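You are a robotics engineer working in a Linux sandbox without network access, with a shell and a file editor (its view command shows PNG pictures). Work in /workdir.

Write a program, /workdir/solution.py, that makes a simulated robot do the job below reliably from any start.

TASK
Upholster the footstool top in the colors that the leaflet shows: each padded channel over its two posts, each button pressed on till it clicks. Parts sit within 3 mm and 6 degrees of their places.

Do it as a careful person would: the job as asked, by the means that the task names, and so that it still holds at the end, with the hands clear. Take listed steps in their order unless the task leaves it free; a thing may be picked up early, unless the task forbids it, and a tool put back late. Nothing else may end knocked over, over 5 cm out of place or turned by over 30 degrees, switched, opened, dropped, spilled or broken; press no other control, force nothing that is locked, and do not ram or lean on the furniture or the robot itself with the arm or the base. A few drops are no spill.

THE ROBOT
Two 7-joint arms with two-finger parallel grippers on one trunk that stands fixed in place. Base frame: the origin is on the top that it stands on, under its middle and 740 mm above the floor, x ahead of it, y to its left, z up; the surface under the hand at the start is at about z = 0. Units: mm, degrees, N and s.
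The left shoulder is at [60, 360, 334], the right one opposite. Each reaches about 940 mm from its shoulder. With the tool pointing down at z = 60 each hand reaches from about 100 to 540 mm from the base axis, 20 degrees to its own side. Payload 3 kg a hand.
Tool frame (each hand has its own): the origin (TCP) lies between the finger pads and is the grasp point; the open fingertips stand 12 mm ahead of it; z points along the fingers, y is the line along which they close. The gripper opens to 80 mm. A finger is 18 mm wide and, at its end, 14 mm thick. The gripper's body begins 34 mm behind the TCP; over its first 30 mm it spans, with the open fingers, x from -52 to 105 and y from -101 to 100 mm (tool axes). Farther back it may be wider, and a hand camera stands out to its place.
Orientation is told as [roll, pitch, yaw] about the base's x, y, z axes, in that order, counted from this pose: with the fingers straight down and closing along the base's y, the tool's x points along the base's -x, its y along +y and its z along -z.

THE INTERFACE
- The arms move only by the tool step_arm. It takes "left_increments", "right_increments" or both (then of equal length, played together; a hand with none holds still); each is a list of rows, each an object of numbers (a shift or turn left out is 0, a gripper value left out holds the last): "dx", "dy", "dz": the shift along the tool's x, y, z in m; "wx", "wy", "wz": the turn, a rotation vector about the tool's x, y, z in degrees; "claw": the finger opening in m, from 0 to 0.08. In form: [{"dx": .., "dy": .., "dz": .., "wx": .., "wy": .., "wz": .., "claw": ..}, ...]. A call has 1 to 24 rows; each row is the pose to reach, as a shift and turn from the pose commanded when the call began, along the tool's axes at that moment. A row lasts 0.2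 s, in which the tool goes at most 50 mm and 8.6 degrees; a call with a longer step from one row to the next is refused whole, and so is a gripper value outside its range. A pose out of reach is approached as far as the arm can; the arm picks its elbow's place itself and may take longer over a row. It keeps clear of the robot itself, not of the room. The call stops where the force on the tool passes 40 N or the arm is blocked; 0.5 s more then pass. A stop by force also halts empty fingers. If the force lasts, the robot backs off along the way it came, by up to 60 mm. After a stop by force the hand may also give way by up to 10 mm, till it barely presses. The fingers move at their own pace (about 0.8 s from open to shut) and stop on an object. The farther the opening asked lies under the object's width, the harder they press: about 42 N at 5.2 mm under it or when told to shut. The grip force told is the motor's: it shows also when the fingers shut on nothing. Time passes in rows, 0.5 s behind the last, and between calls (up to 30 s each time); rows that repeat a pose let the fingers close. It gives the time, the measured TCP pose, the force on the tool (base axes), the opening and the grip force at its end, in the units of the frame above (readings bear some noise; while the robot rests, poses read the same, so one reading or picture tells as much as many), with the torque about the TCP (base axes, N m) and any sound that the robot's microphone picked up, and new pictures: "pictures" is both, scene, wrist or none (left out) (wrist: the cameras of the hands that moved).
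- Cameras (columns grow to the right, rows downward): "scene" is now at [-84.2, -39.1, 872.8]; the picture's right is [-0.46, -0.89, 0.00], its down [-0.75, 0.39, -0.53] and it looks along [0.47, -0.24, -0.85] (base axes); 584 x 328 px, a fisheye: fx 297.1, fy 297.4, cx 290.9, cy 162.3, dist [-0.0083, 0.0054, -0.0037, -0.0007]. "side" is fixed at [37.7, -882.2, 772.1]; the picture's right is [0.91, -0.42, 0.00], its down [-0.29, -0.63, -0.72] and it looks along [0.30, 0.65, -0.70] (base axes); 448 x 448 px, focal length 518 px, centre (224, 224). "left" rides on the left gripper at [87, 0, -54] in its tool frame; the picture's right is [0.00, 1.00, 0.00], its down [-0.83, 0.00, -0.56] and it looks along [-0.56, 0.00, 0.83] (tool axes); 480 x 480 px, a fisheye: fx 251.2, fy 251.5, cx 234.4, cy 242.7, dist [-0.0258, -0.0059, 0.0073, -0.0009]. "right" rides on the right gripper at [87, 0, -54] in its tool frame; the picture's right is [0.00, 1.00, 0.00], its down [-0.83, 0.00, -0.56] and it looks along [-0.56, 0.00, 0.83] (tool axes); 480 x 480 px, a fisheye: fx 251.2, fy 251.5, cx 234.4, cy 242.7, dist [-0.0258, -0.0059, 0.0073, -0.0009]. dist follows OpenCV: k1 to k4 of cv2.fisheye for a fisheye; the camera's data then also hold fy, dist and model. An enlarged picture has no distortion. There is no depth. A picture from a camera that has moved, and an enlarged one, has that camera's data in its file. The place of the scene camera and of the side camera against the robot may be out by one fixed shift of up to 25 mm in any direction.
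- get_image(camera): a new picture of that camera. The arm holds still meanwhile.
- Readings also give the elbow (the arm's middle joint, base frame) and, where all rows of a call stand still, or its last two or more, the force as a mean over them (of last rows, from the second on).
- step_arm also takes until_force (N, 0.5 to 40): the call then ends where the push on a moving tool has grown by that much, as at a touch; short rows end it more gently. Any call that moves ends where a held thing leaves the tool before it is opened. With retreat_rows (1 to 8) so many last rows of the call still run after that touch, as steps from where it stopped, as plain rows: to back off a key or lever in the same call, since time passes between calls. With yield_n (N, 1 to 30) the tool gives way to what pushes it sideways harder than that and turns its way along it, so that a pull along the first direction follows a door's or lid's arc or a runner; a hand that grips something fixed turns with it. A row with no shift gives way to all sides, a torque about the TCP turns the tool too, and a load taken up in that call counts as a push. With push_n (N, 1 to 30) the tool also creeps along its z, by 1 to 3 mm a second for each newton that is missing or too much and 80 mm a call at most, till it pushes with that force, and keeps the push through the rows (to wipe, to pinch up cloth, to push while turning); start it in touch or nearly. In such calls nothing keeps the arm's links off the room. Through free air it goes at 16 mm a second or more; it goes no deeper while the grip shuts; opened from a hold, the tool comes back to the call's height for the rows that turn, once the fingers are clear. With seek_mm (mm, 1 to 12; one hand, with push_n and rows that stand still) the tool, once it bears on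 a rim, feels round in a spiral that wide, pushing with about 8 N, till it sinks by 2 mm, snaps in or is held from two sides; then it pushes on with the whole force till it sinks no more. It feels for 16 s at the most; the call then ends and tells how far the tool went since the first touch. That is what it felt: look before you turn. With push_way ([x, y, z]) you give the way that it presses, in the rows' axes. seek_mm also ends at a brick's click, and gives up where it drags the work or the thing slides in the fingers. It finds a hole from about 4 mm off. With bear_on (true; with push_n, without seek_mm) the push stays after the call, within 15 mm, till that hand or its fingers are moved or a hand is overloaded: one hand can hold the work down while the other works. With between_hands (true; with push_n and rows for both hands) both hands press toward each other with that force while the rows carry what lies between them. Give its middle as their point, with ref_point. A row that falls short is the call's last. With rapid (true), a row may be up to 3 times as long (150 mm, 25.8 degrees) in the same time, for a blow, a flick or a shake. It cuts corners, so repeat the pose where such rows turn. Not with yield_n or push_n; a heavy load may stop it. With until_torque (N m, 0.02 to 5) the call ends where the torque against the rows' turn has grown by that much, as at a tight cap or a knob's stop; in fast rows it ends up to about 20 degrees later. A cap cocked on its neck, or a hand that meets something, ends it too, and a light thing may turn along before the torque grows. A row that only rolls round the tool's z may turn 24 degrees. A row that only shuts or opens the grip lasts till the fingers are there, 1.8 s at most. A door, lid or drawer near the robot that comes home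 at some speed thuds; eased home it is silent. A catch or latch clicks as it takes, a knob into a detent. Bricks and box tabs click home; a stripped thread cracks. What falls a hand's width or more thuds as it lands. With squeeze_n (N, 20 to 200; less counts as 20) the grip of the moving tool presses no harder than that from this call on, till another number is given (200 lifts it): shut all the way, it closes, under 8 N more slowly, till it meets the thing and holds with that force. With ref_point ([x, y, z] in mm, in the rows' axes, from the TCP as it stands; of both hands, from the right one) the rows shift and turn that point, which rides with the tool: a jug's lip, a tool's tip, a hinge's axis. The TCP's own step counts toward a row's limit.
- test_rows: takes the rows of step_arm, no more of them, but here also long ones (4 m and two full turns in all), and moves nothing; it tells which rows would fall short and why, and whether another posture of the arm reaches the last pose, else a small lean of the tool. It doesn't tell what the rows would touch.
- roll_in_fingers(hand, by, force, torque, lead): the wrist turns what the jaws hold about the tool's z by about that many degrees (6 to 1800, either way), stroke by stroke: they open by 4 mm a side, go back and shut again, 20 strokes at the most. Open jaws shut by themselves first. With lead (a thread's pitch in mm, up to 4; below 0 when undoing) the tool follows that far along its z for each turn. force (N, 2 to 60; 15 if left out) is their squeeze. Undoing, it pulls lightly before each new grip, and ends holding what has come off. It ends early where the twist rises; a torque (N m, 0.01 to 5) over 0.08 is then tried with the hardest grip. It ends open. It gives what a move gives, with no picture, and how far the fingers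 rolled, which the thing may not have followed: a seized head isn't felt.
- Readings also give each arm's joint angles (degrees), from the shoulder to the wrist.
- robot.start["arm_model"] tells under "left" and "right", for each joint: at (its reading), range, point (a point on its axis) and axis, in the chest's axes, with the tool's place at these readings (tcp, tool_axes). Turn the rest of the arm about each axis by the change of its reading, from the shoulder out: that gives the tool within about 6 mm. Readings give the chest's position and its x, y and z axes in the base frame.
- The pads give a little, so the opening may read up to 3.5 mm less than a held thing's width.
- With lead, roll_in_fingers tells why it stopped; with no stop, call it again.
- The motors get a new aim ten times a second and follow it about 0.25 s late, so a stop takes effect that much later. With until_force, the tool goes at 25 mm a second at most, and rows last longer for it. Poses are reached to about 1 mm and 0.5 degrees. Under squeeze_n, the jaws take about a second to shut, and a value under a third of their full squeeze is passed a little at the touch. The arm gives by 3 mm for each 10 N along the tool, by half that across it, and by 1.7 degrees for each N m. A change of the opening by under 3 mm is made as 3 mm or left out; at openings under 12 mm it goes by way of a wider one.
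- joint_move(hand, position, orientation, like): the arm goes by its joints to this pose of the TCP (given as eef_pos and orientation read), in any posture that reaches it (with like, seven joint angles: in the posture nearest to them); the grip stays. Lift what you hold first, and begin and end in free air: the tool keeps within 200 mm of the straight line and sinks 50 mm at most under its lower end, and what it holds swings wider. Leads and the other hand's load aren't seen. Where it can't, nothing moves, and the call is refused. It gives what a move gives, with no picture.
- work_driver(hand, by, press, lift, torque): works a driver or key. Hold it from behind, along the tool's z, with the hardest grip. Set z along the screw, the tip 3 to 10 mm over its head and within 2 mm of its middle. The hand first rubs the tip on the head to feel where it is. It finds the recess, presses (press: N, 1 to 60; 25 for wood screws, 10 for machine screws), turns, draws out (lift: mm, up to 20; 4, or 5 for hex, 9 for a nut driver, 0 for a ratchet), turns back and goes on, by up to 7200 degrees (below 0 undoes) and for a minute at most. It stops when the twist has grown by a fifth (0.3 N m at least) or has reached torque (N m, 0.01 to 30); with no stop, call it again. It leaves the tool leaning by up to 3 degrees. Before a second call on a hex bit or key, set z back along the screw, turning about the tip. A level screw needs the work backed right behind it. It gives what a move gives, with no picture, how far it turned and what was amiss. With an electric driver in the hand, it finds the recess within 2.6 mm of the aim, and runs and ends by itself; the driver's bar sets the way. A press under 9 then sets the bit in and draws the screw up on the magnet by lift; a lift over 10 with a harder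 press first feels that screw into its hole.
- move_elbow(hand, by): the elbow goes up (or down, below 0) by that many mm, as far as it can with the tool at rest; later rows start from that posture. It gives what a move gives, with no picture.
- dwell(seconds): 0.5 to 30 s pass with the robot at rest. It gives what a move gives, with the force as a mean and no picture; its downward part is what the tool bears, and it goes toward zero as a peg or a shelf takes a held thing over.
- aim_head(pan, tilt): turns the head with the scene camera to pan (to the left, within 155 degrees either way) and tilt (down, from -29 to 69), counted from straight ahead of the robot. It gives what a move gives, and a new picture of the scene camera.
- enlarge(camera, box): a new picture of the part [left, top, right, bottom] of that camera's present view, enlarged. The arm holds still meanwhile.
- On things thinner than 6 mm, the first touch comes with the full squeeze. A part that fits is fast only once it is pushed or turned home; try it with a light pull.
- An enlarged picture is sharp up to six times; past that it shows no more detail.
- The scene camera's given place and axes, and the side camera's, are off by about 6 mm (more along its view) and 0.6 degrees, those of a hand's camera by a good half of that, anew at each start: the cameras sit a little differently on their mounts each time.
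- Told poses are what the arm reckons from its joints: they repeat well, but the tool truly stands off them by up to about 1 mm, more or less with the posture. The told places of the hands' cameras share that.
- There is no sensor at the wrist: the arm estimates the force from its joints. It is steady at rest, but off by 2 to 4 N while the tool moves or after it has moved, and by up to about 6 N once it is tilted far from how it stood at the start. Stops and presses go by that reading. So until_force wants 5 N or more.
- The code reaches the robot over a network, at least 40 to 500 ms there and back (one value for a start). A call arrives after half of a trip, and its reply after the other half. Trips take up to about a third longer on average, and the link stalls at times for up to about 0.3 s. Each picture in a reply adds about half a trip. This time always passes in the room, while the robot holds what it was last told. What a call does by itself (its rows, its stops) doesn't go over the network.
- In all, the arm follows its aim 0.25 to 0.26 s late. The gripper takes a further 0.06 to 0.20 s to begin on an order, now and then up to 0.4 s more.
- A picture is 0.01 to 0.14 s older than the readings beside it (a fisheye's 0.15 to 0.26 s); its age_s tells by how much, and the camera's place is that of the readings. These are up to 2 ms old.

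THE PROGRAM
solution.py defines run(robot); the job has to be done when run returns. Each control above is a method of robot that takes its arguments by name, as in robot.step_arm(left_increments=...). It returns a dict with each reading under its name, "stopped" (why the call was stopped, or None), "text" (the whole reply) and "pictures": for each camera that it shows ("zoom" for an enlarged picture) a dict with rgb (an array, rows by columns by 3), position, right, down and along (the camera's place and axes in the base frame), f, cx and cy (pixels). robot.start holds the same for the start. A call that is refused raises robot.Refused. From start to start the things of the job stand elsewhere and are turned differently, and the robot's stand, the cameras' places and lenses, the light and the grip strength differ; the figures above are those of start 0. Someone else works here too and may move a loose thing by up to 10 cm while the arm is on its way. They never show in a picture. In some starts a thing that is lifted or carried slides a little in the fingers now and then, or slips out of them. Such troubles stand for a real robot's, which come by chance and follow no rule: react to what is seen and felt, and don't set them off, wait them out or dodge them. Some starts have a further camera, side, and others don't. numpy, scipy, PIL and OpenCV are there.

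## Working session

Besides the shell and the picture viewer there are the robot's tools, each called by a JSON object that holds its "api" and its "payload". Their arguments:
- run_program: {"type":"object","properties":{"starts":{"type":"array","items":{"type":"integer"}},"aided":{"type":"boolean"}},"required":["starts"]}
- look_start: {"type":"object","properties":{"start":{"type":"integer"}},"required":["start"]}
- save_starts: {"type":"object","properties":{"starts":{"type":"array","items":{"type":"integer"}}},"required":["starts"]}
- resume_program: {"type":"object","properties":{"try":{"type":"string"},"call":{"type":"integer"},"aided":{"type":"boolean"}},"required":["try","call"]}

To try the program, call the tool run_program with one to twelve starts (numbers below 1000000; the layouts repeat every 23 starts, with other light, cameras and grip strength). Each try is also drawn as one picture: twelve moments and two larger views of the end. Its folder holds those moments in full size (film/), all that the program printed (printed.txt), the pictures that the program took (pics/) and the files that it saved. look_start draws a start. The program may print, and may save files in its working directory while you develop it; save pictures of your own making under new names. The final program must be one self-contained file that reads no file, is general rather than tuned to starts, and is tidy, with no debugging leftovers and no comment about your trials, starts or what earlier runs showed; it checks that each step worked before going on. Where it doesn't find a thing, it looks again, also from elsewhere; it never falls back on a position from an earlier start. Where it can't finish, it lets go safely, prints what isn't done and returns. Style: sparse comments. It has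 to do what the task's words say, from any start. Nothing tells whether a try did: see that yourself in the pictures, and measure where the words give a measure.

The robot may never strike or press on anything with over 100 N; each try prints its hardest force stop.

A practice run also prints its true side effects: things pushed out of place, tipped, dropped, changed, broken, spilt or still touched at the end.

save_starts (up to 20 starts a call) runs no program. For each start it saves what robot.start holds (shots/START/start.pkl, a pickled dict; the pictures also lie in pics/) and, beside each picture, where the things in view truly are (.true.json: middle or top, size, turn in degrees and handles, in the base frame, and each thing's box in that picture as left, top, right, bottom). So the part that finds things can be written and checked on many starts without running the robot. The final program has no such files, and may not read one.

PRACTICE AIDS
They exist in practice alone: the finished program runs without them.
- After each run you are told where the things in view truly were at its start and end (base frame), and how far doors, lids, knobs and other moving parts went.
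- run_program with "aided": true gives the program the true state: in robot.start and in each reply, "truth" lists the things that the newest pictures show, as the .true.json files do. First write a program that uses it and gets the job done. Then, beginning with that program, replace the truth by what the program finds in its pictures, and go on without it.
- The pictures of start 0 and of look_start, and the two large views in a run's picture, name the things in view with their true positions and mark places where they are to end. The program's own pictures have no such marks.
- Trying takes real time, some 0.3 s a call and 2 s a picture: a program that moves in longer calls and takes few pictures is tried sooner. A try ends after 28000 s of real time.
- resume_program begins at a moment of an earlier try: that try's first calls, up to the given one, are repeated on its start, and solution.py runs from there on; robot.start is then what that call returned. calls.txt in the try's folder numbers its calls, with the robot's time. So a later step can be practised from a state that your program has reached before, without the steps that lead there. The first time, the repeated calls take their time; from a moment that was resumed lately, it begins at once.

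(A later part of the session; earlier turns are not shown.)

```bash
cd /workdir && cat src/a_core.py src/a_space.py
```

```text
"""Upholsters the footstool top: four padded channels, then eight buttons, in the leaflet's colours."""
import itertools
import math
from dataclasses import dataclass, replace
from functools import cache, cached_property, lru_cache

import cv2
import numpy as np
from scipy.optimize import least_squares, linear_sum_assignment
from scipy.spatial import KDTree
from scipy.spatial.transform import Rotation

# Lengths in mm. The board's x runs across the channels; its tag is on the -y side.
SLOTS = 56.5 * np.array([-1.5, -.5, .5, 1.5])
EYELETS = np.array([-42.1, 42.1])
TIP_Z = 50.
POSTS = np.array([(x, y, TIP_Z) for x in SLOTS for y in EYELETS])
SEAT_Z = {'channel': 14., 'button': 43.}
SIZE = {'channel': np.array([54., 170., 32.]), 'button': np.array([26., 26., 14.])}
EYELET_CENTRES = np.array([(0, y, 29.1) for y in EYELETS])
FINGERTIP = 12.
OPENING = {'channel': 62., 'button': 34.}
TURNS = {'channel': (0, 180), 'button': range(0, 360, 6)}
LEAFLET_WIDTH, LEAFLET_SLOPE, LEAFLET_LEAN = 420., 300., 30.
PANEL, PANEL_SCALE = (133.7, 69.3, 0), .484

# Link number, centre (from the right shoulder, all joints at zero), radius.
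LINK_BALLS = np.array([
    (0, 0, 0, -180, 60), (0, 0, 0, -130, 62), (0, 0, -25, -75, 62), (0, 0, -30, 0, 62), (0, 0, -75, 0, 60),
    (1, 0, 30, 0, 62), (1, 0, 75, 0, 60), (1, 0, 25, 70, 60), (1, 0, 0, 125, 60), (1, 0, 0, 175, 60),
    (2, 0, 0, 220, 60), (2, 35, 25, 265, 58), (2, 82, 20, 316, 58), (2, 82, 60, 316, 58),
    (3, 82, -20, 316, 58), (3, 82, -60, 316, 58), (3, 35, -25, 370, 56), (3, 0, 0, 415, 60),
    (4, 0, 0, 475, 60), (4, 0, 45, 520, 50), (4, 0, 80, 565, 36), (4, 0, 88, 605, 36), (4, 0, 90, 645, 40),
    (4, 0, 75, 700, 58), (4, 0, 45, 700, 58),
    (5, 0, 0, 700, 54), (5, -45, 0, 690, 54), (5, -88, 0, 660, 52), (5, -88, 0, 710, 50)], float)
# Centre in the right hand's tool frame, radius. The camera and its stalk come first.
CAMERA_BALLS = [(91, 0, -61, 16), (66, 0, -82, 12), (45, 0, -92, 12)] + [
    (x, y, z, 8) for x in (85, 98) for y in (-8, 8) for z in (-52, -70)]
HAND_BALLS = np.array(
    CAMERA_BALLS + [(0, 0, -125, 46), (0, 0, -160, 46), (0, -62, -127, 28)]
    + [(-44, y, z, 8) for y in (-8, 8) for z in (-52, -61, -70, -79)]
    + [(0, y, -56, 23) for y in np.linspace(-78, 78, 9)]
    + [(0, y, -78, 31) for y in np.linspace(-70, 70, 7)]
    + [(x, y, -46, 12) for x in (-9, 9) for y in (-89, 89)], float)
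FINGER_BALLS = np.array([(-3, 7, 5, 7), (3, 7, 5, 7), (0, 7, -5, 8), (0, 13, -16, 11), (0, 18, -28, 12)], float)
PARKED = np.radians([(azimuth, -12, 0, 100, 0, 88, -60) for azimuth in (-70, -125, -25)])

# Least clearance of the body, of the fingers, from the robot itself and above the table.
TRANSIT, CLOSE = np.array([11, 9, 40, 58]), np.array([0, 0, 38, -2])

rng = np.random.default_rng(0)


class Trouble(Exception):
    """A step did not work; it may be tried again."""


class Slipped(Trouble):
    def __init__(self, part, spot):
        super().__init__(f'the {part} slipped out of the fingers')
        self.part, self.spot = part, spot


def frame(position=(0, 0, 0), yaw=0., pitch=0., roll=0.):
    T = np.eye(4)
    T[:3, :3] = Rotation.from_euler('xyz', [roll, pitch, yaw], degrees=True).as_matrix()
    T[:3, 3] = position
    return T


DOWN = np.diag([-1., 1., -1., 1.])
inverse = np.linalg.inv


def tool(position, yaw, lean=0.):
    return frame(position, yaw, lean) @ DOWN


def shifted(T, by):
    return frame(by) @ T


def backed(T, by):
    return T @ frame((0, 0, -by))


def apply(T, points):
    return np.asarray(points, float) @ T[:3, :3].T + T[:3, 3]


def yaw_of(T):
    return math.degrees(math.atan2(-T[0, 1], T[1, 1]))


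def levelled(T):
    return frame((*T[:2, 3], 0), yaw_of(T))


def apart(A, B):
    return float(np.linalg.norm(A[:2, 3] - B[:2, 3]))


def grid(xs, ys, z=0.):
    X, Y = np.meshgrid(xs, ys)
    return np.dstack([X, Y, np.full(X.shape, float(z))])


def block(T, centre, size, rounding=0.):
    """An upright prism with rounded corners in the frame T."""
    return inverse(T @ frame(centre)), np.array(size) / 2, rounding


def distances(blocks, points):
    """Signed distance of each point to each block; blocks along the last axis."""
    T, half, rounding = (np.array(a, np.float32) for a in zip(*blocks))
    local = points.reshape(-1, 3).astype(np.float32) @ T[:, :3, :3].transpose(2, 1, 0).reshape(3, -1)
    local = np.abs(local.reshape(-1, 3, len(T)) + T[:, :3, 3].T) - half.T
    flat = corner(local[:, 0] + rounding, local[:, 1] + rounding) - rounding
    return corner(flat, local[:, 2]).reshape(points.shape[:-1] + (len(T),))


def corner(a, b):
    return np.sqrt(np.maximum(a, 0) ** 2 + np.maximum(b, 0) ** 2) + np.minimum(np.maximum(a, b), 0)


def ball_gaps(a, ra, b, rb):
    a, ra, b, rb = (x.astype(np.float32) for x in (a, ra, b, rb))
    square = (a * a).sum(-1)[..., None] + (b * b).sum(-1)[..., None, :] - 2 * a @ np.swapaxes(b, -1, -2)
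    return np.sqrt(np.maximum(square, 0)) - ra[:, None] - rb


MAST = [block(frame(), *shape) for shape in (
    ((0, 0, 20), (104, 104, 60), 52), ((0, 0, 65), (76, 76, 40), 20), ((-27, 0, 97), (186, 60, 26), 6),
    ((-88, 0, 115), (36, 36, 24), 18), ((-110, 0, 880), (220, 220, 200), 100))] + [
    block(frame((-10, 0, 100), pitch=-12), (0, 0, 400), (50, 44, 800), 22)]
FEET = [block(frame((0, y, 0)), *shape) for shape in (
    ((60, 0, 70), (132, 132, 140), 66), ((0, 0, 45), (170, 140, 90), 40), ((60, 0, 10), (146, 146, 60), 73),
    ((-17, 0, 5), (160, 190, 30), 10)) for y in (-360, 360)]


@dataclass(eq=False)
class Part:
    kind: str
    colour: str
    pose: np.ndarray  # the middle of its underside; in the tool frame while it is held
    score: float = 1.

    def block(self, base=np.eye(4)):
        size = SIZE[self.kind]
        return block(base @ self.pose, (0, 0, size[2] / 2), size + 2, 13 if self.kind == 'button' else 8)

    def balls(self):
        if self.kind == 'button':
            return np.array([[*apply(self.pose, (0, 0, 10)), 14]])
        return np.c_[apply(self.pose, grid((-12, 12), np.linspace(-70, 70, 7), 16).reshape(-1, 3)), np.full(14, 17)]

    def __str__(self):
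        return f'{self.colour} {self.kind}'


class Arm:
    def __init__(self, name, start):
        model, chest = start['arm_model'][name], np.array(start['chest position'])
        self.name, self.side = name, 1 if name == 'right' else -1
        self.at = np.radians(model['at'])
        self.low, self.high = np.radians(model['range']).T + np.radians([[4], [-4]])
        self.points = np.array(model['point']) + chest
        self.axes = np.array(model['axis']) / np.linalg.norm(model['axis'], axis=1)[:, None]
        self.cross = np.array([np.cross(np.eye(3), a) for a in self.axes])
        self.flange = frame(np.array(model['tcp']) + chest)
        self.flange[:3, :3] = Rotation.from_matrix(np.array(model['tool_axes']).T).as_matrix()
        self.link = LINK_BALLS[:, 0].astype(int)
        centres = np.c_[self.points[0] + LINK_BALLS[:, 1:4] * [1, self.side, 1], np.ones(len(self.link))]
        self.centres = inverse(self.links(np.zeros((1, 7)))[0, self.link]) @ centres[..., None]
        self.picture = start['pictures'][name]
        self.mount = inverse(tool_reading(start, name)) @ camera_frame(self.picture)
        self.correction, self.mat = frame(), None
        self.held, self.way_out = None, []

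    def links(self, q):
        turn = (q - self.at)[..., None, None]
        T = np.zeros(q.shape + (4, 4))
        T[..., :3, :3] = np.eye(3) + np.sin(turn) * self.cross + (1 - np.cos(turn)) * (self.cross @ self.cross)
        T[..., :3, 3] = self.points - (T[..., :3, :3] @ self.points[..., None])[..., 0]
        T[..., 3, 3] = 1
        for j in range(1, 7):
            T[:, j] = T[:, j - 1] @ T[:, j]
        return T

    def forward(self, q):
        return self.links(q)[:, 6] @ self.flange

    def solve(self, q, goal, steps=40):
        """Damped inverse kinematics from the seeds q; gives the angles and which of them got there."""
        q = np.clip(q, self.low, self.high)
        for _ in range(steps):
            T = self.links(q)
            now = T[:, 6] @ self.flange
            turn = Rotation.from_matrix(goal[..., :3, :3] @ now[:, :3, :3].transpose(0, 2, 1)).as_rotvec()
            error = np.c_[goal[..., :3, 3] - now[:, :3, 3], 200 * turn]
            axes = (T[..., :3, :3] @ self.axes[..., None])[..., 0]
            pivots = (T[..., :3, :3] @ self.points[..., None])[..., 0] + T[..., :3, 3]
            J = np.concatenate([np.cross(axes, now[:, None, :3, 3] - pivots), 200 * axes], 2)
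            for _ in range(2):
                step = (J @ np.linalg.solve(J.transpose(0, 2, 1) @ J + 100 * np.eye(6), error[..., None]))[..., 0]
                J = J * ~(((q <= self.low) & (step < 0)) | ((q >= self.high) & (step > 0)))[..., None]
            q = np.clip(q + step / np.maximum(1, np.abs(step).max(1, keepdims=True) / .4), self.low, self.high)
        return q, np.linalg.norm(error, axis=1) < 1

    def seeds(self, goals, count):
        """For each goal the plain elbow-up posture, then ever less usual ones."""
        away = goals[:, :2, 3] - self.points[0, :2]
        bearing = np.arctan2(away[:, 1], away[:, 0]) * self.side
        yaw = np.arctan2(-goals[:, 0, 1], goals[:, 1, 1]) * self.side
        q = np.tile(np.radians([0, 15, 0, 130, 0, 80, 0.]), (len(goals), count, 1))
        q[..., 0], q[..., 6] = bearing[:, None], (bearing - yaw)[:, None]
        spread = np.linspace(0, 1, count)[:, None] ** .5 * np.radians([50, 20, 50, 20, 130, 40, 90])
        q += spread * rng.standard_normal(q.shape)
        q[..., 6] = (q[..., 6] + math.radians(225)) % math.tau - math.radians(225)
        return q.reshape(-1, 7)

    def strain(self, q):
        """Zero for a plain posture; grows with a swung elbow or wrist and near the ends of the joints."""
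        near_end = np.maximum(0, 1 - np.minimum(q - self.low, self.high - q) / math.radians(12))
        bent = np.maximum(0, math.radians(45) - q[:, 3])
        return .5 * np.abs(q[:, 2]) + .4 * np.abs(q[:, 4]) + (near_end ** 2).sum(1) + 3 * bent

    def riding(self, opening, load=None):
        """Balls in the tool frame that cover the hand, the fingers and the load, in that order."""
        finger = FINGER_BALLS + [0, opening / 2, 0, 0]
        balls = [HAND_BALLS * [1, self.side, 1, 1], finger, finger * [1, -1, 1, 1]]
        return np.vstack(balls + ([load.balls()] if load else []))

    def balls(self, q, riding):
        """For each posture the centres of the balls on the links and on the tool; and their radii."""
        T = self.links(q)
        centres = [(T[:, self.link] @ self.centres)[..., :3, 0], carried(T[:, 6] @ self.flange, riding)]
        return np.concatenate(centres, 1), np.r_[LINK_BALLS[:, 4], riding[:, 3]]


def carried(poses, balls):
    return balls[:, :3] @ np.swapaxes(poses[..., :3, :3], -1, -2) + poses[..., None, :3, 3]


def tool_reading(state, hand):
    roll, pitch, yaw = state[hand + '_orientation']
    return frame(state[hand + '_eef_pos'], yaw, pitch, roll) @ DOWN


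def camera_frame(picture):
    T = frame(picture['position'])
    T[:3, :3] = Rotation.from_matrix(np.array([picture[k] for k in ('right', 'down', 'along')]).T).as_matrix()
    return T


@dataclass
class Way:
    """By the joints to the gate, then in straight legs by way of near to the goal."""
    cost: float
    q: np.ndarray
    gate: np.ndarray
    near: np.ndarray
    goal: np.ndarray


class Space:
    """What one arm has to keep clear of; fingers and load may touch the work."""
    ASIDE = np.array([(0, 0, 15), (0, 0, 30), (0, 0, 50), (0, 0, 75)] + [
        (r * math.cos(a), r * math.sin(a), z) for r, z in ((25, 55), (50, 50), (50, 90), (90, 50), (140, 50))
        for a in np.arange(8) * math.tau / 8])

    def __init__(self, arm, blocks, other_balls, opening, load, work=()):
        self.arm, self.other, self.work = arm, other_balls, len(work)
        self.blocks = [*work, *blocks, *MAST, *FEET[::-1]]
        self.riding, self.empty = arm.riding(opening, load), arm.riding(opening)

    def slacks(self, centres, radii, hand, margins):
        """Room to spare beyond each of the margins; the hand's balls begin at that number."""
        fingers = hand + len(HAND_BALLS)
        gaps, floor = distances(self.blocks, centres) - radii[:, None], centres[..., 2] - radii
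        body = np.minimum(gaps.min(-1), floor)[..., :fingers].min(-1)
        tips = gaps[..., fingers:, self.work:].min((-1, -2))
        gaps[..., hand:hand + len(CAMERA_BALLS), :] += 8
        other = ball_gaps(centres, radii, *self.other).min((-1, -2)) - 4
        robot = np.minimum(gaps[..., :fingers, -4:].min((-1, -2)), other)
        return np.stack([body, tips, robot, floor.min(-1)], -1) - margins

    def hand(self, poses, margins, loaded=True):
        riding = self.riding if loaded else self.empty
        return self.slacks(carried(poses, riding), riding[:, 3], 0, margins)

    def whole(self, q, margins, loaded=True):
        centres, radii = self.arm.balls(q, self.riding if loaded else self.empty)
        elbow, wrist, hand = np.searchsorted(self.arm.link, (2, 5, 6))
        slacks = self.slacks(centres[:, elbow:], radii[elbow:], hand - elbow, margins)
        for first, until, extra in ((wrist - 4, elbow + 1, 19), (hand, wrist - 4, 25)):
            own = ball_gaps(centres[:, first:], radii[first:], centres[:, :until], radii[:until]).min((1, 2))
            slacks[:, 2] = np.minimum(slacks[:, 2], own + extra - margins[2])
        return slacks

    def free(self, q):
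        return self.whole(q, TRANSIT).min(-1)

    def solutions(self, goals, count, now):
        """Postures for the goals, some of them found from the present one; with the goal number of each."""
        index = np.repeat(np.arange(len(goals)), count)
        seeds = self.arm.seeds(goals, count)
        seeds[count - 1::count] = now
        q, good = self.arm.solve(seeds, goals[index])
        return q[good], index[good]

    def effort(self, q, now):
        return self.arm.strain(q) + .06 * np.linalg.norm(q - now, axis=1)

    def postures(self, goals, now, count=8):
        """Clear postures in free air for any of the goals, the best first; with their goal numbers."""
        q, index = self.solutions(np.array(goals), count, now) if len(goals) else (np.zeros((0, 7)), np.zeros(0))
        if len(q):
            order = np.argsort(self.effort(q, now))
            order = order[self.free(q[order]) > 1]
            q, index = q[order], index[order]
        return q, index

    @staticmethod
    def tightness(slacks):
        cost = (np.maximum(0, 1 - slacks[..., :3] / (25, 5, 10)) ** 2 * (2.5, 1.5, 2.5)).sum(-1)
        return np.where(slacks.min(-1) < 0, np.inf, cost + 3 * np.maximum(0, 1 - slacks[..., 0] / 5))

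    def gate(self, q, near):
        """From the posture q by a straight leg towards free air: the cost, the angles and the pose there."""
        def rate(on_leg, at_end, aside):
            return (self.tightness(on_leg.min(1)) / 3 + np.maximum(0, 2 - at_end).sum(-1) / 12
                    + np.linalg.norm(aside - (0, 0, 50), axis=1) / 200 + 99 * (at_end[:, 2] < -1))

        legs = np.tile(near, (len(self.ASIDE), 4, 1, 1))
        legs[..., :3, 3] += self.ASIDE[:, None] * np.array([.1, .3, .6, 1])[:, None]
        rough = rate(self.hand(legs, CLOSE), self.hand(legs[:, -1], TRANSIT), self.ASIDE)
        chosen = np.r_[0, 1, np.argsort(rough)[:8]]
        angles, good = self.arm.solve(np.tile(q, (4 * len(chosen), 1)), legs[chosen].reshape(-1, 4, 4), 14)
        cost = rate(self.whole(angles, CLOSE).reshape(-1, 4, 4), self.whole(angles[3::4], TRANSIT), self.ASIDE[chosen])
        cost[~good.reshape(-1, 4).all(1)] = np.inf
        return cost.min(), angles[3::4][cost.argmin()], legs[chosen[cost.argmin()], -1]

    def way(self, goals, now, limit=50):
        """The best way to any of the goals that costs less than the limit, or None."""
        goals, best = np.array(goals), None
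        cost = self.tightness(np.min([self.hand(backed(goals, d), CLOSE, False) for d in (0, 25)], 0))
        goals, cost = goals[cost < limit], cost[cost < limit]
        q, index = self.solutions(goals, int(np.clip(240 / len(goals), 5, 30)), now) if len(goals) else ((), ())
        if not len(q):
            return None
        cost = np.maximum(cost[index], self.tightness(self.whole(q, CLOSE, False) + 1)) + self.effort(q, now)
        order = np.argsort(cost)
        for i in order[np.sort(np.unique(index[order], return_index=True)[1])][:8]:
            if cost[i] < limit:
                near = backed(goals[index[i]], 25)
                extra, angles, gate = self.gate(q[i], near)
                if cost[i] + extra < limit:
                    best, limit = Way(cost[i] + extra, angles, gate, near, goals[index[i]]), cost[i] + extra - .1
        return best

    def route(self, start, end):
        """Joint angles to pass through from start to end, by two random trees that grow together; or None."""
        arm, ends = self.arm, np.array([start, end])
        at_ends, spots = self.whole(ends, TRANSIT), arm.forward(ends)[:, :3, 3]

        def allowed(a, b, count):
            """Checks so many postures on each line; the margins shrink near an end that is itself tight."""
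            q = np.linspace(a, b, count + 1, axis=1)[:, 1:].reshape(-1, 7)
            away = np.maximum(0, np.linalg.norm(arm.forward(q)[:, None, :3, 3] - spots, axis=-1) - 30)
            least = np.minimum(2, (at_ends - 1.5 + away[..., None] * (.05, .1, .03, .5)).min(1))
            return (self.whole(q, TRANSIT) >= least).all(1).reshape(-1, count)

        def clear(a, b):
            return all(allowed([a], [b], 2 + int(np.abs(b - a).max() / step)).all() for step in (.2, .02))

        def shortened(path):
            for _ in range(2):
                rest, path = [q for a, b in zip(path, path[1:]) for q in ((a + b) / 2, b)], path[:1]
                while rest:
                    k = next((k for k in range(len(rest) - 1, 0, -1) if clear(path[-1], rest[k])), 0)
                    path, rest = path + [rest[k]], rest[k + 1:]
                path.reverse()
            return path[1:]

        if clear(start, end):
            return [end]
        trees = [[start]], [[end]]
        for turn in range(240):
            paths, others = trees[turn % 2], trees[1 - turn % 2]
            nodes, far = np.array([p[-1] for p in paths]), np.array([p[-1] for p in others])
            picked = nodes[(len(nodes) * rng.random(14) ** .5).astype(int)]
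            scale = rng.choice((.05, .15, .4), (14, 1))
            aims = picked + scale * rng.standard_normal((14, 7))
            goals = arm.forward(picked[:8])
            goals[:, :3, 3] += 300 * scale[:8] * (rng.standard_normal((8, 3)) + (0, 0, .7))
            aims[:8] = arm.solve(aims[:8], goals, 5)[0]
            aims[-2:] = far[rng.integers(len(far))], np.r_[picked[-1, 0], PARKED[0, 1:]]
            nearest = np.linalg.norm(aims[:, None] - nodes, axis=-1).argmin(1)
            steps = np.clip(aims, arm.low, arm.high) - nodes[nearest]
            steps /= np.maximum(1, np.abs(steps).max(1, keepdims=True) / .35)
            share = allowed(nodes[nearest], nodes[nearest] + steps, 12).cumprod(1).mean(1)
            grown = [paths[k] + [nodes[k] + step * (s if s == 1 else .7 * s)]
                     for k, step, s in zip(nearest, steps, share) if s > .3]
            paths += grown
            if grown:
                new = np.array([p[-1] for p in grown])
                partner = np.linalg.norm(new[:, None] - far, axis=-1).argmin(1)
                for path, k, hopeful in zip(grown, partner, allowed(new, far[partner], 7).all(1)):
                    if hopeful and clear(path[-1], far[k]):
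                        return shortened((path + others[k][::-1])[::-1 if turn % 2 else 1])
        return None


def is_direct(arm, a, b):
    """Whether the tool stays near a straight line while the joints go from a to b."""
    spots = arm.forward(np.linspace(a, b, 9))[:, :3, 3]
    bulge = np.linalg.norm(spots - np.linspace(spots[0], spots[-1], 9), axis=1).max()
    sag = min(spots[0, 2], spots[-1, 2]) - spots[:, 2].min()
    return bulge < 110 and sag < 25 and np.abs(b - a).max() < 2.4


@dataclass(frozen=True)
class Grip:
    """A positive shift leaves more of the part on the camera's side; the jaws sweep it in from the side."""
    kind: str
    lean: float = 0
    shift: float = 0
    side: float = 0

    @property
    def opening(self):
        return OPENING[self.kind] + 2 * abs(self.side)

    @property
    def penalty(self):
        shift = abs(self.shift) / 50 + (self.shift < -25) if self.kind == 'channel' else abs(self.shift) / 8
        return .6 * bool(self.lean) + abs(self.lean) / 30 + shift + abs(self.side) / 14

    @property
    def places(self):
        return self.shift >= -25 if self.kind == 'channel' else abs(self.lean) <= 20

    def load(self, colour=None, swept=True):
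        lean = math.radians(self.lean)
        z = 31 if self.kind == 'channel' else 2.7 + FINGERTIP * math.cos(lean) + 9 * abs(math.sin(lean))
        return Part(self.kind, colour, inverse(tool((0 if swept else self.side, self.shift, z), 90, self.lean)))


GRIPS = {kind: sorted((Grip(kind, *g) for g in itertools.product(*choices)), key=lambda grip: grip.penalty)
         for kind, choices in (('channel', ((0, -10, 15, -20, 30, 40), (0, -25, 25, -50, 45, 60))),
                               ('button', ((0, -10, 10, -20, 20, -28, 30, 40, 50), (0, -4, 4), (0, -12, 12, -22, 22))))}


def tool_goals(pose, load):
    """The poses of the tool that hold the load at that pose."""
    return [pose @ frame(yaw=turn) @ inverse(load.pose) for turn in TURNS[load.kind]]


def parking(other, spot, now):
    """Where the other arm waits during work at the spot: where it is, if that leaves room."""
    options = PARKED[np.argsort(np.abs(PARKED - now).max(1) > .1, kind='stable')]
    centres = other.balls(options, other.riding(80))[0][:, np.searchsorted(other.link, 3):]
    room = np.linalg.norm(centres[..., :2] - spot[:2], axis=-1).min(1)
    return options[np.minimum(room, min(300, np.linalg.norm(spot[:2] - other.points[0, :2]) - 20)).argmax()]
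```

```bash
cd /workdir && cat src/b_view.py src/c_stray.py
```

```text
# Colour against the mat's; the least and most of it, as shares; the spread across it.
TONES = {'teal': ((-.36, .17), .3, 3., .14), 'cream': ((.25, -.04), .55, 1.75, .1),
         'grey': ((.18, .15), .55, 1.7, .09), 'orange': ((.76, -.38), .7, 2., .27),
         'paper': ((.22, .05), .55, 1.6, .11), 'wood': ((.43, -.26), .6, 1.7, .13),
         'tag': ((.9, .08), .55, 2., .2), 'metal': ((.22, .11), .5, 1.7, .11)}
# Red and blue against green, and lightness, of the leaflet's inks against its paper.
PRINTED = {'teal': (-.8, .07, -.25), 'cream': (.02, -.2, -.08), 'grey': (0, .06, -.28), 'orange': (.75, -.6, -.33)}
COLOURS = ('teal', 'cream', 'grey', 'orange')


def ramp(x, zero, one):
    return np.clip((x - zero) / (one - zero), 0, 1)


def at_pixels(image, pixels):
    flat = pixels.astype(np.float32) if pixels.ndim == 3 else pixels.astype(np.float32).reshape(1, -1, 2)
    values = cv2.remap(image, flat, None, cv2.INTER_LINEAR, borderMode=cv2.BORDER_REPLICATE)
    return values.reshape(pixels.shape[:-1] + image.shape[2:])


def blocked(eye, points, blocks):
    """Which points the blocks hide from the eye."""
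    covered = np.zeros(len(points), bool)
    for T, half, rounding in blocks:
        half = half - np.array([.2, .2, 0]) * rounding
        sides = (np.array([-half, half]) - apply(T, eye))[:, None] / ((points - eye) @ T[:3, :3].T + 1e-9)
        enter, leave = sides.min(0).max(1), sides.max(0).min(1)
        covered |= (enter < leave) & (enter < 1) & (leave > 0)
    return covered


def behind_balls(eye, points, centres, radii):
    ray, centres = (points - eye).astype(np.float32), (centres - eye).astype(np.float32)
    square, dot = (ray * ray).sum(1)[:, None], ray @ centres.T
    share = np.clip(dot / square, 0, 1)
    return ((centres * centres).sum(1) - 2 * share * dot + share * share * square < radii ** 2).any(1)


class View:
    """A picture with its camera, and the robot as it stood."""

    def __init__(self, picture, arm, hand, balls):
        self.rgb, self.arm, self.tool, self.balls = picture['rgb'], arm, hand, balls
        self.load = [arm.held.block(hand)] if arm.held else []
        self.told = hand @ arm.mount
        self.focal = np.array([picture['f'], picture.get('fy', picture['f'])])
        self.centre = np.array([picture['cx'], picture['cy']])
        self.dist = picture['dist'] if picture.get('model') == 'fisheye' else None

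    @property
    def pose(self):
        return self.told @ self.arm.correction

    @property
    def eye(self):
        return self.pose[:3, 3]

    def bend(self, angle):
        return np.polyval([*self.dist[::-1], 1], angle * angle)

    def project(self, points):
        p = (points - self.eye) @ self.pose[:3, :3]
        if self.dist is None:
            return p[..., :2] / np.maximum(p[..., 2:], 1) * self.focal + self.centre
        radius = np.hypot(p[..., :1], p[..., 1:2]) + 1e-9
        angle = np.arctan2(radius, p[..., 2:])
        return p[..., :2] / radius * angle * self.bend(np.minimum(angle, 1.5)) * self.focal + self.centre

    def rays(self, pixels):
        p = (np.asarray(pixels, float) - self.centre) / self.focal
        angle = radius = np.linalg.norm(p, axis=-1, keepdims=True) + 1e-9
        if self.dist is not None:
            for _ in range(6):
                angle = radius / self.bend(angle)
            p = p / radius * np.tan(angle)
        return np.concatenate([p, np.ones_like(radius)], -1) @ self.pose[:3, :3].T

    def at_height(self, pixels, z):
        rays = self.rays(pixels)
        return self.eye + rays * (z - self.eye[2]) / rays[..., 2:]

    def sample(self, image, points):
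        return at_pixels(image, self.project(points))

    def in_picture(self, points):
        size = np.array(self.rgb.shape[1::-1])
        pixels = self.project(points)
        inside = (np.abs(pixels - size / 2) < size / 2 - 4).all(-1)
        return inside if self.dist is None else inside & (np.linalg.norm(pixels - self.centre, axis=-1) < 238)

    def faces(self, point):
        """Whether the point is in the picture, and in front of the gripper's body."""
        ray = (point - self.eye) @ self.pose[:3, :3]
        return self.in_picture(point) and ray[1] < .72 * ray[2]

    def sees(self, points, blocks=()):
        flat = points.reshape(-1, 3)
        seen = self.in_picture(flat)
        seen[seen] = ~blocked(self.eye, flat[seen], [*blocks, *self.load])
        seen[seen] = ~behind_balls(self.eye, flat[seen], *self.balls)
        return seen.reshape(points.shape[:-1])

    def beside(self, blocks):
        """Mask of the pixels that show the table top rather than the robot or the blocks."""
        pixels = grid(*(np.arange(1, n, 3) for n in self.rgb.shape[1::-1]))[..., :2]
        rays = self.rays(pixels)
        points = self.eye + rays * np.clip(self.eye[2] / np.maximum(-rays[..., 2:], 1e-3), 1, 900)
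        mask = self.sees(points, blocks).astype(np.float32)
        return cv2.resize(mask, self.rgb.shape[1::-1], interpolation=cv2.INTER_NEAREST)

    @cached_property
    def clear(self):
        return self.beside(MAST + FEET)

    @property
    @lru_cache(6)
    def logs(self):
        return np.log(cv2.GaussianBlur(self.rgb.astype(np.float32), (0, 0), .7) + 10)

    @property
    @lru_cache(6)
    def tones(self):
        """Colours in which hue counts for more than lightness."""
        tones = np.sqrt(cv2.GaussianBlur(self.rgb.astype(np.float32), (0, 0), .5) / 255)
        return tones + 1.5 * (tones - tones.mean(-1, keepdims=True))

    @property
    @lru_cache(6)
    def chroma(self):
        """Log red and log blue against green, counted from the colour of the mat."""
        chroma = self.logs[..., ::2] - self.logs[..., 1:2]
        pixels = chroma[(self.clear > 0) & (self.logs[..., 1] > 3.7)]
        if self.arm.mat is None:
            pixels = pixels[(pixels[:, 0] < -.06) & (pixels[:, 0] > -.5) & (pixels[:, 1] < -.02)]
            self.arm.mat = np.median(pixels, 0) if len(pixels) > 5000 else None
        mat = np.array([-.22, -.15]) if self.arm.mat is None else self.arm.mat
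        near = pixels[np.linalg.norm(pixels - mat, axis=1) < .07]
        return chroma - (np.median(near, 0) if len(near) > 8000 else mat).astype(np.float32)

    @lru_cache(30)
    def like(self, name):
        """How much each pixel looks like that material, from 0 to 1."""
        red, blue = cv2.split(self.chroma)
        if name == 'mat':
            return ramp(np.hypot(red, 1.3 * blue), .19, .09)
        if name == 'dark':
            light = self.logs.mean(-1)
            return ramp(cv2.morphologyEx(light, cv2.MORPH_BLACKHAT, np.ones((31, 31))), .15, .5)
        if name == 'other':
            return 1 - self.like('paper')
        (r, b), least, most, spread = TONES[name]
        along, across = (r * red + b * blue) / (r * r + b * b), np.abs(b * red - r * blue) / math.hypot(r, b)
        return ramp(along, least - .15, least + .15) * ramp(along, most + .2, most - .2) * ramp(
            across, 1.3 * spread, .7 * spread)


def unit(vectors):
    return vectors / (np.linalg.norm(vectors, axis=-1, keepdims=True) + 1e-9)


def ring(radius, z, every=3):
    return np.c_[radius * COMPASS[::every], np.full(len(COMPASS) // every, z)]


# Points on the faces with their outward normals, and whether they are of metal.
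FACES = {'channel': [(grid((-14, 14), np.linspace(-70, 70, 6), z).reshape(-1, 3), (0, 0, n), False) for z, n in ((31, 1), (0, -1))]
         + [(grid([27 * n], np.linspace(-66, 66, 7), 15).reshape(-1, 3), (n, 0, 0), False) for n in (-1, 1)],
         'button': [(np.r_[ring(7, 14), ring(2, 14, 6)], (0, 0, 1), False), (ring(13, 6, 2), ring(1, 0, 2), False),
                    (ring(8, 0), (0, 0, -1), True), (ring(.1, 4, 8), (0, 0, -1), False)]}


def silhouettes(view, kind, poses, count):
    """For each pose, pixels spread evenly on the part's outline; and the outward normals there."""
    points = carried(poses, SHAPE[kind]) - view.eye
    along = unit(points.mean(1))
    right = unit(np.cross(view.pose[:3, 1], along))
    flat = points.astype(np.float32) @ np.stack([right, np.cross(along, right), along], -1).astype(np.float32)
    flat = flat[..., :2] / flat[..., 2:]
    rows, outermost = np.arange(len(poses))[:, None], (COMPASS.astype(np.float32) @ flat.transpose(0, 2, 1)).argmax(-1)
    corners, flat = points[rows, outermost], flat[rows, outermost]
    lengths = np.linalg.norm(np.roll(flat, -1, 1) - flat, axis=-1) + 1e-9
    ends = lengths.cumsum(1)
    marks = ends[:, -1:] * (np.arange(count) + .5) / count
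    leg = (marks[..., None] > ends[:, None]).sum(-1)
    back = ((ends[rows, leg] - marks) / lengths[rows, leg])[..., None]
    pixels = view.project(view.eye + back * corners[rows, leg] + (1 - back) * corners[rows, (leg + 1) % len(COMPASS)])
    return pixels, unit(np.roll(pixels, -1, 1) - np.roll(pixels, 1, 1))[..., ::-1] * (1, -1)


def contrast(a, b):
    step = np.linalg.norm(a - b, axis=-1)
    return step / (step + .06)


def outline_fit(view, kind, colour, poses, blur=1.):
    """For each pose, how well the part's outline lies on edges and its faces on the right material."""
    pixels, normals = silhouettes(view, kind, poses, 40 if kind == 'channel' else 20)
    tones = cv2.GaussianBlur(view.tones, (0, 0), .6 * blur)
    deep, inner, outer = (at_pixels(tones, pixels + side * blur * normals) for side in (-2.6, -1, 1))
    shown = at_pixels(view.clear, pixels)
    edges = ((contrast(inner, outer) - .3 * contrast(deep, inner)) * shown).sum(1) / np.maximum(shown.sum(1), .7 * shown.shape[1])
    eyes, total, area = carried(inverse(poses), view.eye[None]), 0, 0
    for points, normal, metal in FACES[kind]:
        weights = np.maximum(0, (unit(eyes - points) * normal).sum(-1) - .1)
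        world = carried(poses, points)
        weights = weights * view.sample(view.clear, world)
        total, area = total + (weights * view.sample(view.like('metal' if metal else colour), world)).sum(1), area + weights.sum(1)
    return edges * (.3 + .7 * total / (area + 1e-3))


def centred(kind, poses, sign=1):
    """From the frames of the underside to those of the middle; or back."""
    return poses @ frame((0, 0, sign * SIZE[kind][2] / 2))


def likely_places(views, kind, colour, spot, reach, blocks):
    """Frames in which a patch of the part's size and colour stands out."""
    step, levels = (3, (9, 23, 37, 54)) if kind == 'button' else (9, (18, 32, 46, 60, 74))
    ticks = np.arange(-reach, reach, step)
    spots = np.concatenate([grid(ticks + spot[0], ticks + spot[1], z).reshape(-1, 3) for z in levels])
    cloths = [view.clear * np.maximum(view.like(colour), view.like('metal') * (kind == 'button')) for view in views]
    votes = sum(view.sample(cv2.blur(cloth, (5, 5)), spots.reshape(-1, len(ticks), 3)).ravel() for view, cloth in zip(views, cloths))
    spots = spots[votes > .45 * len(views)]
    gaps = distances(blocks, spots).min(1)
    spots = spots[(gaps > 4) & (np.minimum(gaps, spots[:, 2]) < (18 if kind == 'button' else 60))]
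    if kind == 'button':
        inner, outer, turns = np.r_[ring(5, 0, 4), [(0, 0, 0)]], ring(19, 0, 2), [frame()]
    else:
        inner, outer = grid((-11, 11), (-68, -22, 22, 68)).reshape(-1, 3), outline(40, 100, 0, 4) * (1, .9, 1)
        turns = [frame(yaw=yaw, roll=roll) for yaw in range(0, 180, 12) for roll in (0, -25, 25)]
    poses, scores = [], []
    for turn in turns if len(spots) else ():
        score = 0
        for view, cloth in zip(views, cloths):
            inside, outside = (view.project(spots[:, None] + apply(turn, points)) for points in (inner, outer))
            around = contrast(np.median(at_pixels(view.tones, inside), 1, keepdims=True), at_pixels(view.tones, outside))
            score = score + at_pixels(cloth, inside).mean(1) ** 2 * np.exp(np.log(around + .02).mean(1))
        best = np.argsort(-score)[:3000 // len(turns)]
        poses, scores = poses + [shifted(turn, p) for p in spots[best]], scores + list(score[best])
    chosen = []
    for k in np.argsort(scores)[::-1]:
        marks = apply(poses[k], inner[[0, -1]])
        if len(chosen) < 12 and all(np.abs(marks - apply(T, inner[[0, -1]])).max() > 14 for T in chosen):
            chosen.append(poses[k])
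    return chosen


def find_fallen(views, kind, colour, spot, reach, blocks):
    """The pose of a part that lies anyhow within reach of the spot, outside the blocks; and how well it fits."""
    def fit(middles, blur):
        poses = centred(kind, middles, -1)
        seen = np.array([view.sees(middles[:, :3, 3], blocks) for view in views])
        fits = np.array([outline_fit(view, kind, colour, poses, blur) for view in views])
        points = carried(poses, SHAPE[kind][::7])
        sunk = np.maximum(0, -2 - np.minimum(distances(blocks, points).min(-1), points[..., 2])).mean(1)
        return (fits * seen).sum(0) / np.maximum(seen.sum(0), .8 * len(views)) - .1 * sunk

    if kind == 'button':
        turns = [frame(), frame(roll=180)] + [frame(yaw=yaw, roll=roll) for yaw in range(0, 360, 45) for roll in (40, 90)]
        spread = np.array([2, 2, 3, 14, 14, 0])
    else:
        turns, spread = [frame(pitch=roll) for roll in range(0, 360, 40)], np.array([4, 7, 5, 5, 12, 4])
    best = np.array([place @ turn for place in likely_places(views, kind, colour, spot, reach, blocks) for turn in turns])
    if not len(best):
        return None, 0
    for share, blur, kept in [(1, 2.5, 60), (1, 2.5, 40)] + [(.7, 2, 24)] * 3 + [(.4, 1.3, 12)] * 4 + [(.2, 1, 6)] * 4 + [(.1, 1, 3)] * 2:
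        count = max(8, 500 // len(best))
        noise = share * spread * rng.standard_normal((len(best), count, 6)) * (rng.random((len(best), count, 6)) < .6)
        noise[:, 0] = 0
        steps = np.tile(np.eye(4), (len(best) * count, 1, 1))
        steps[:, :3, :3] = Rotation.from_rotvec(noise[..., 3:].reshape(-1, 3), degrees=True).as_matrix()
        steps[:, :3, 3] = noise[..., :3].reshape(-1, 3)
        tries = np.repeat(best, count, 0) @ steps
        scores = fit(tries, blur).reshape(len(best), count)
        order = np.argsort(-scores.max(1))[:kept]
        best = tries[order * count + scores.argmax(1)[order]]
    return centred(kind, best[0], -1), scores.max()
```

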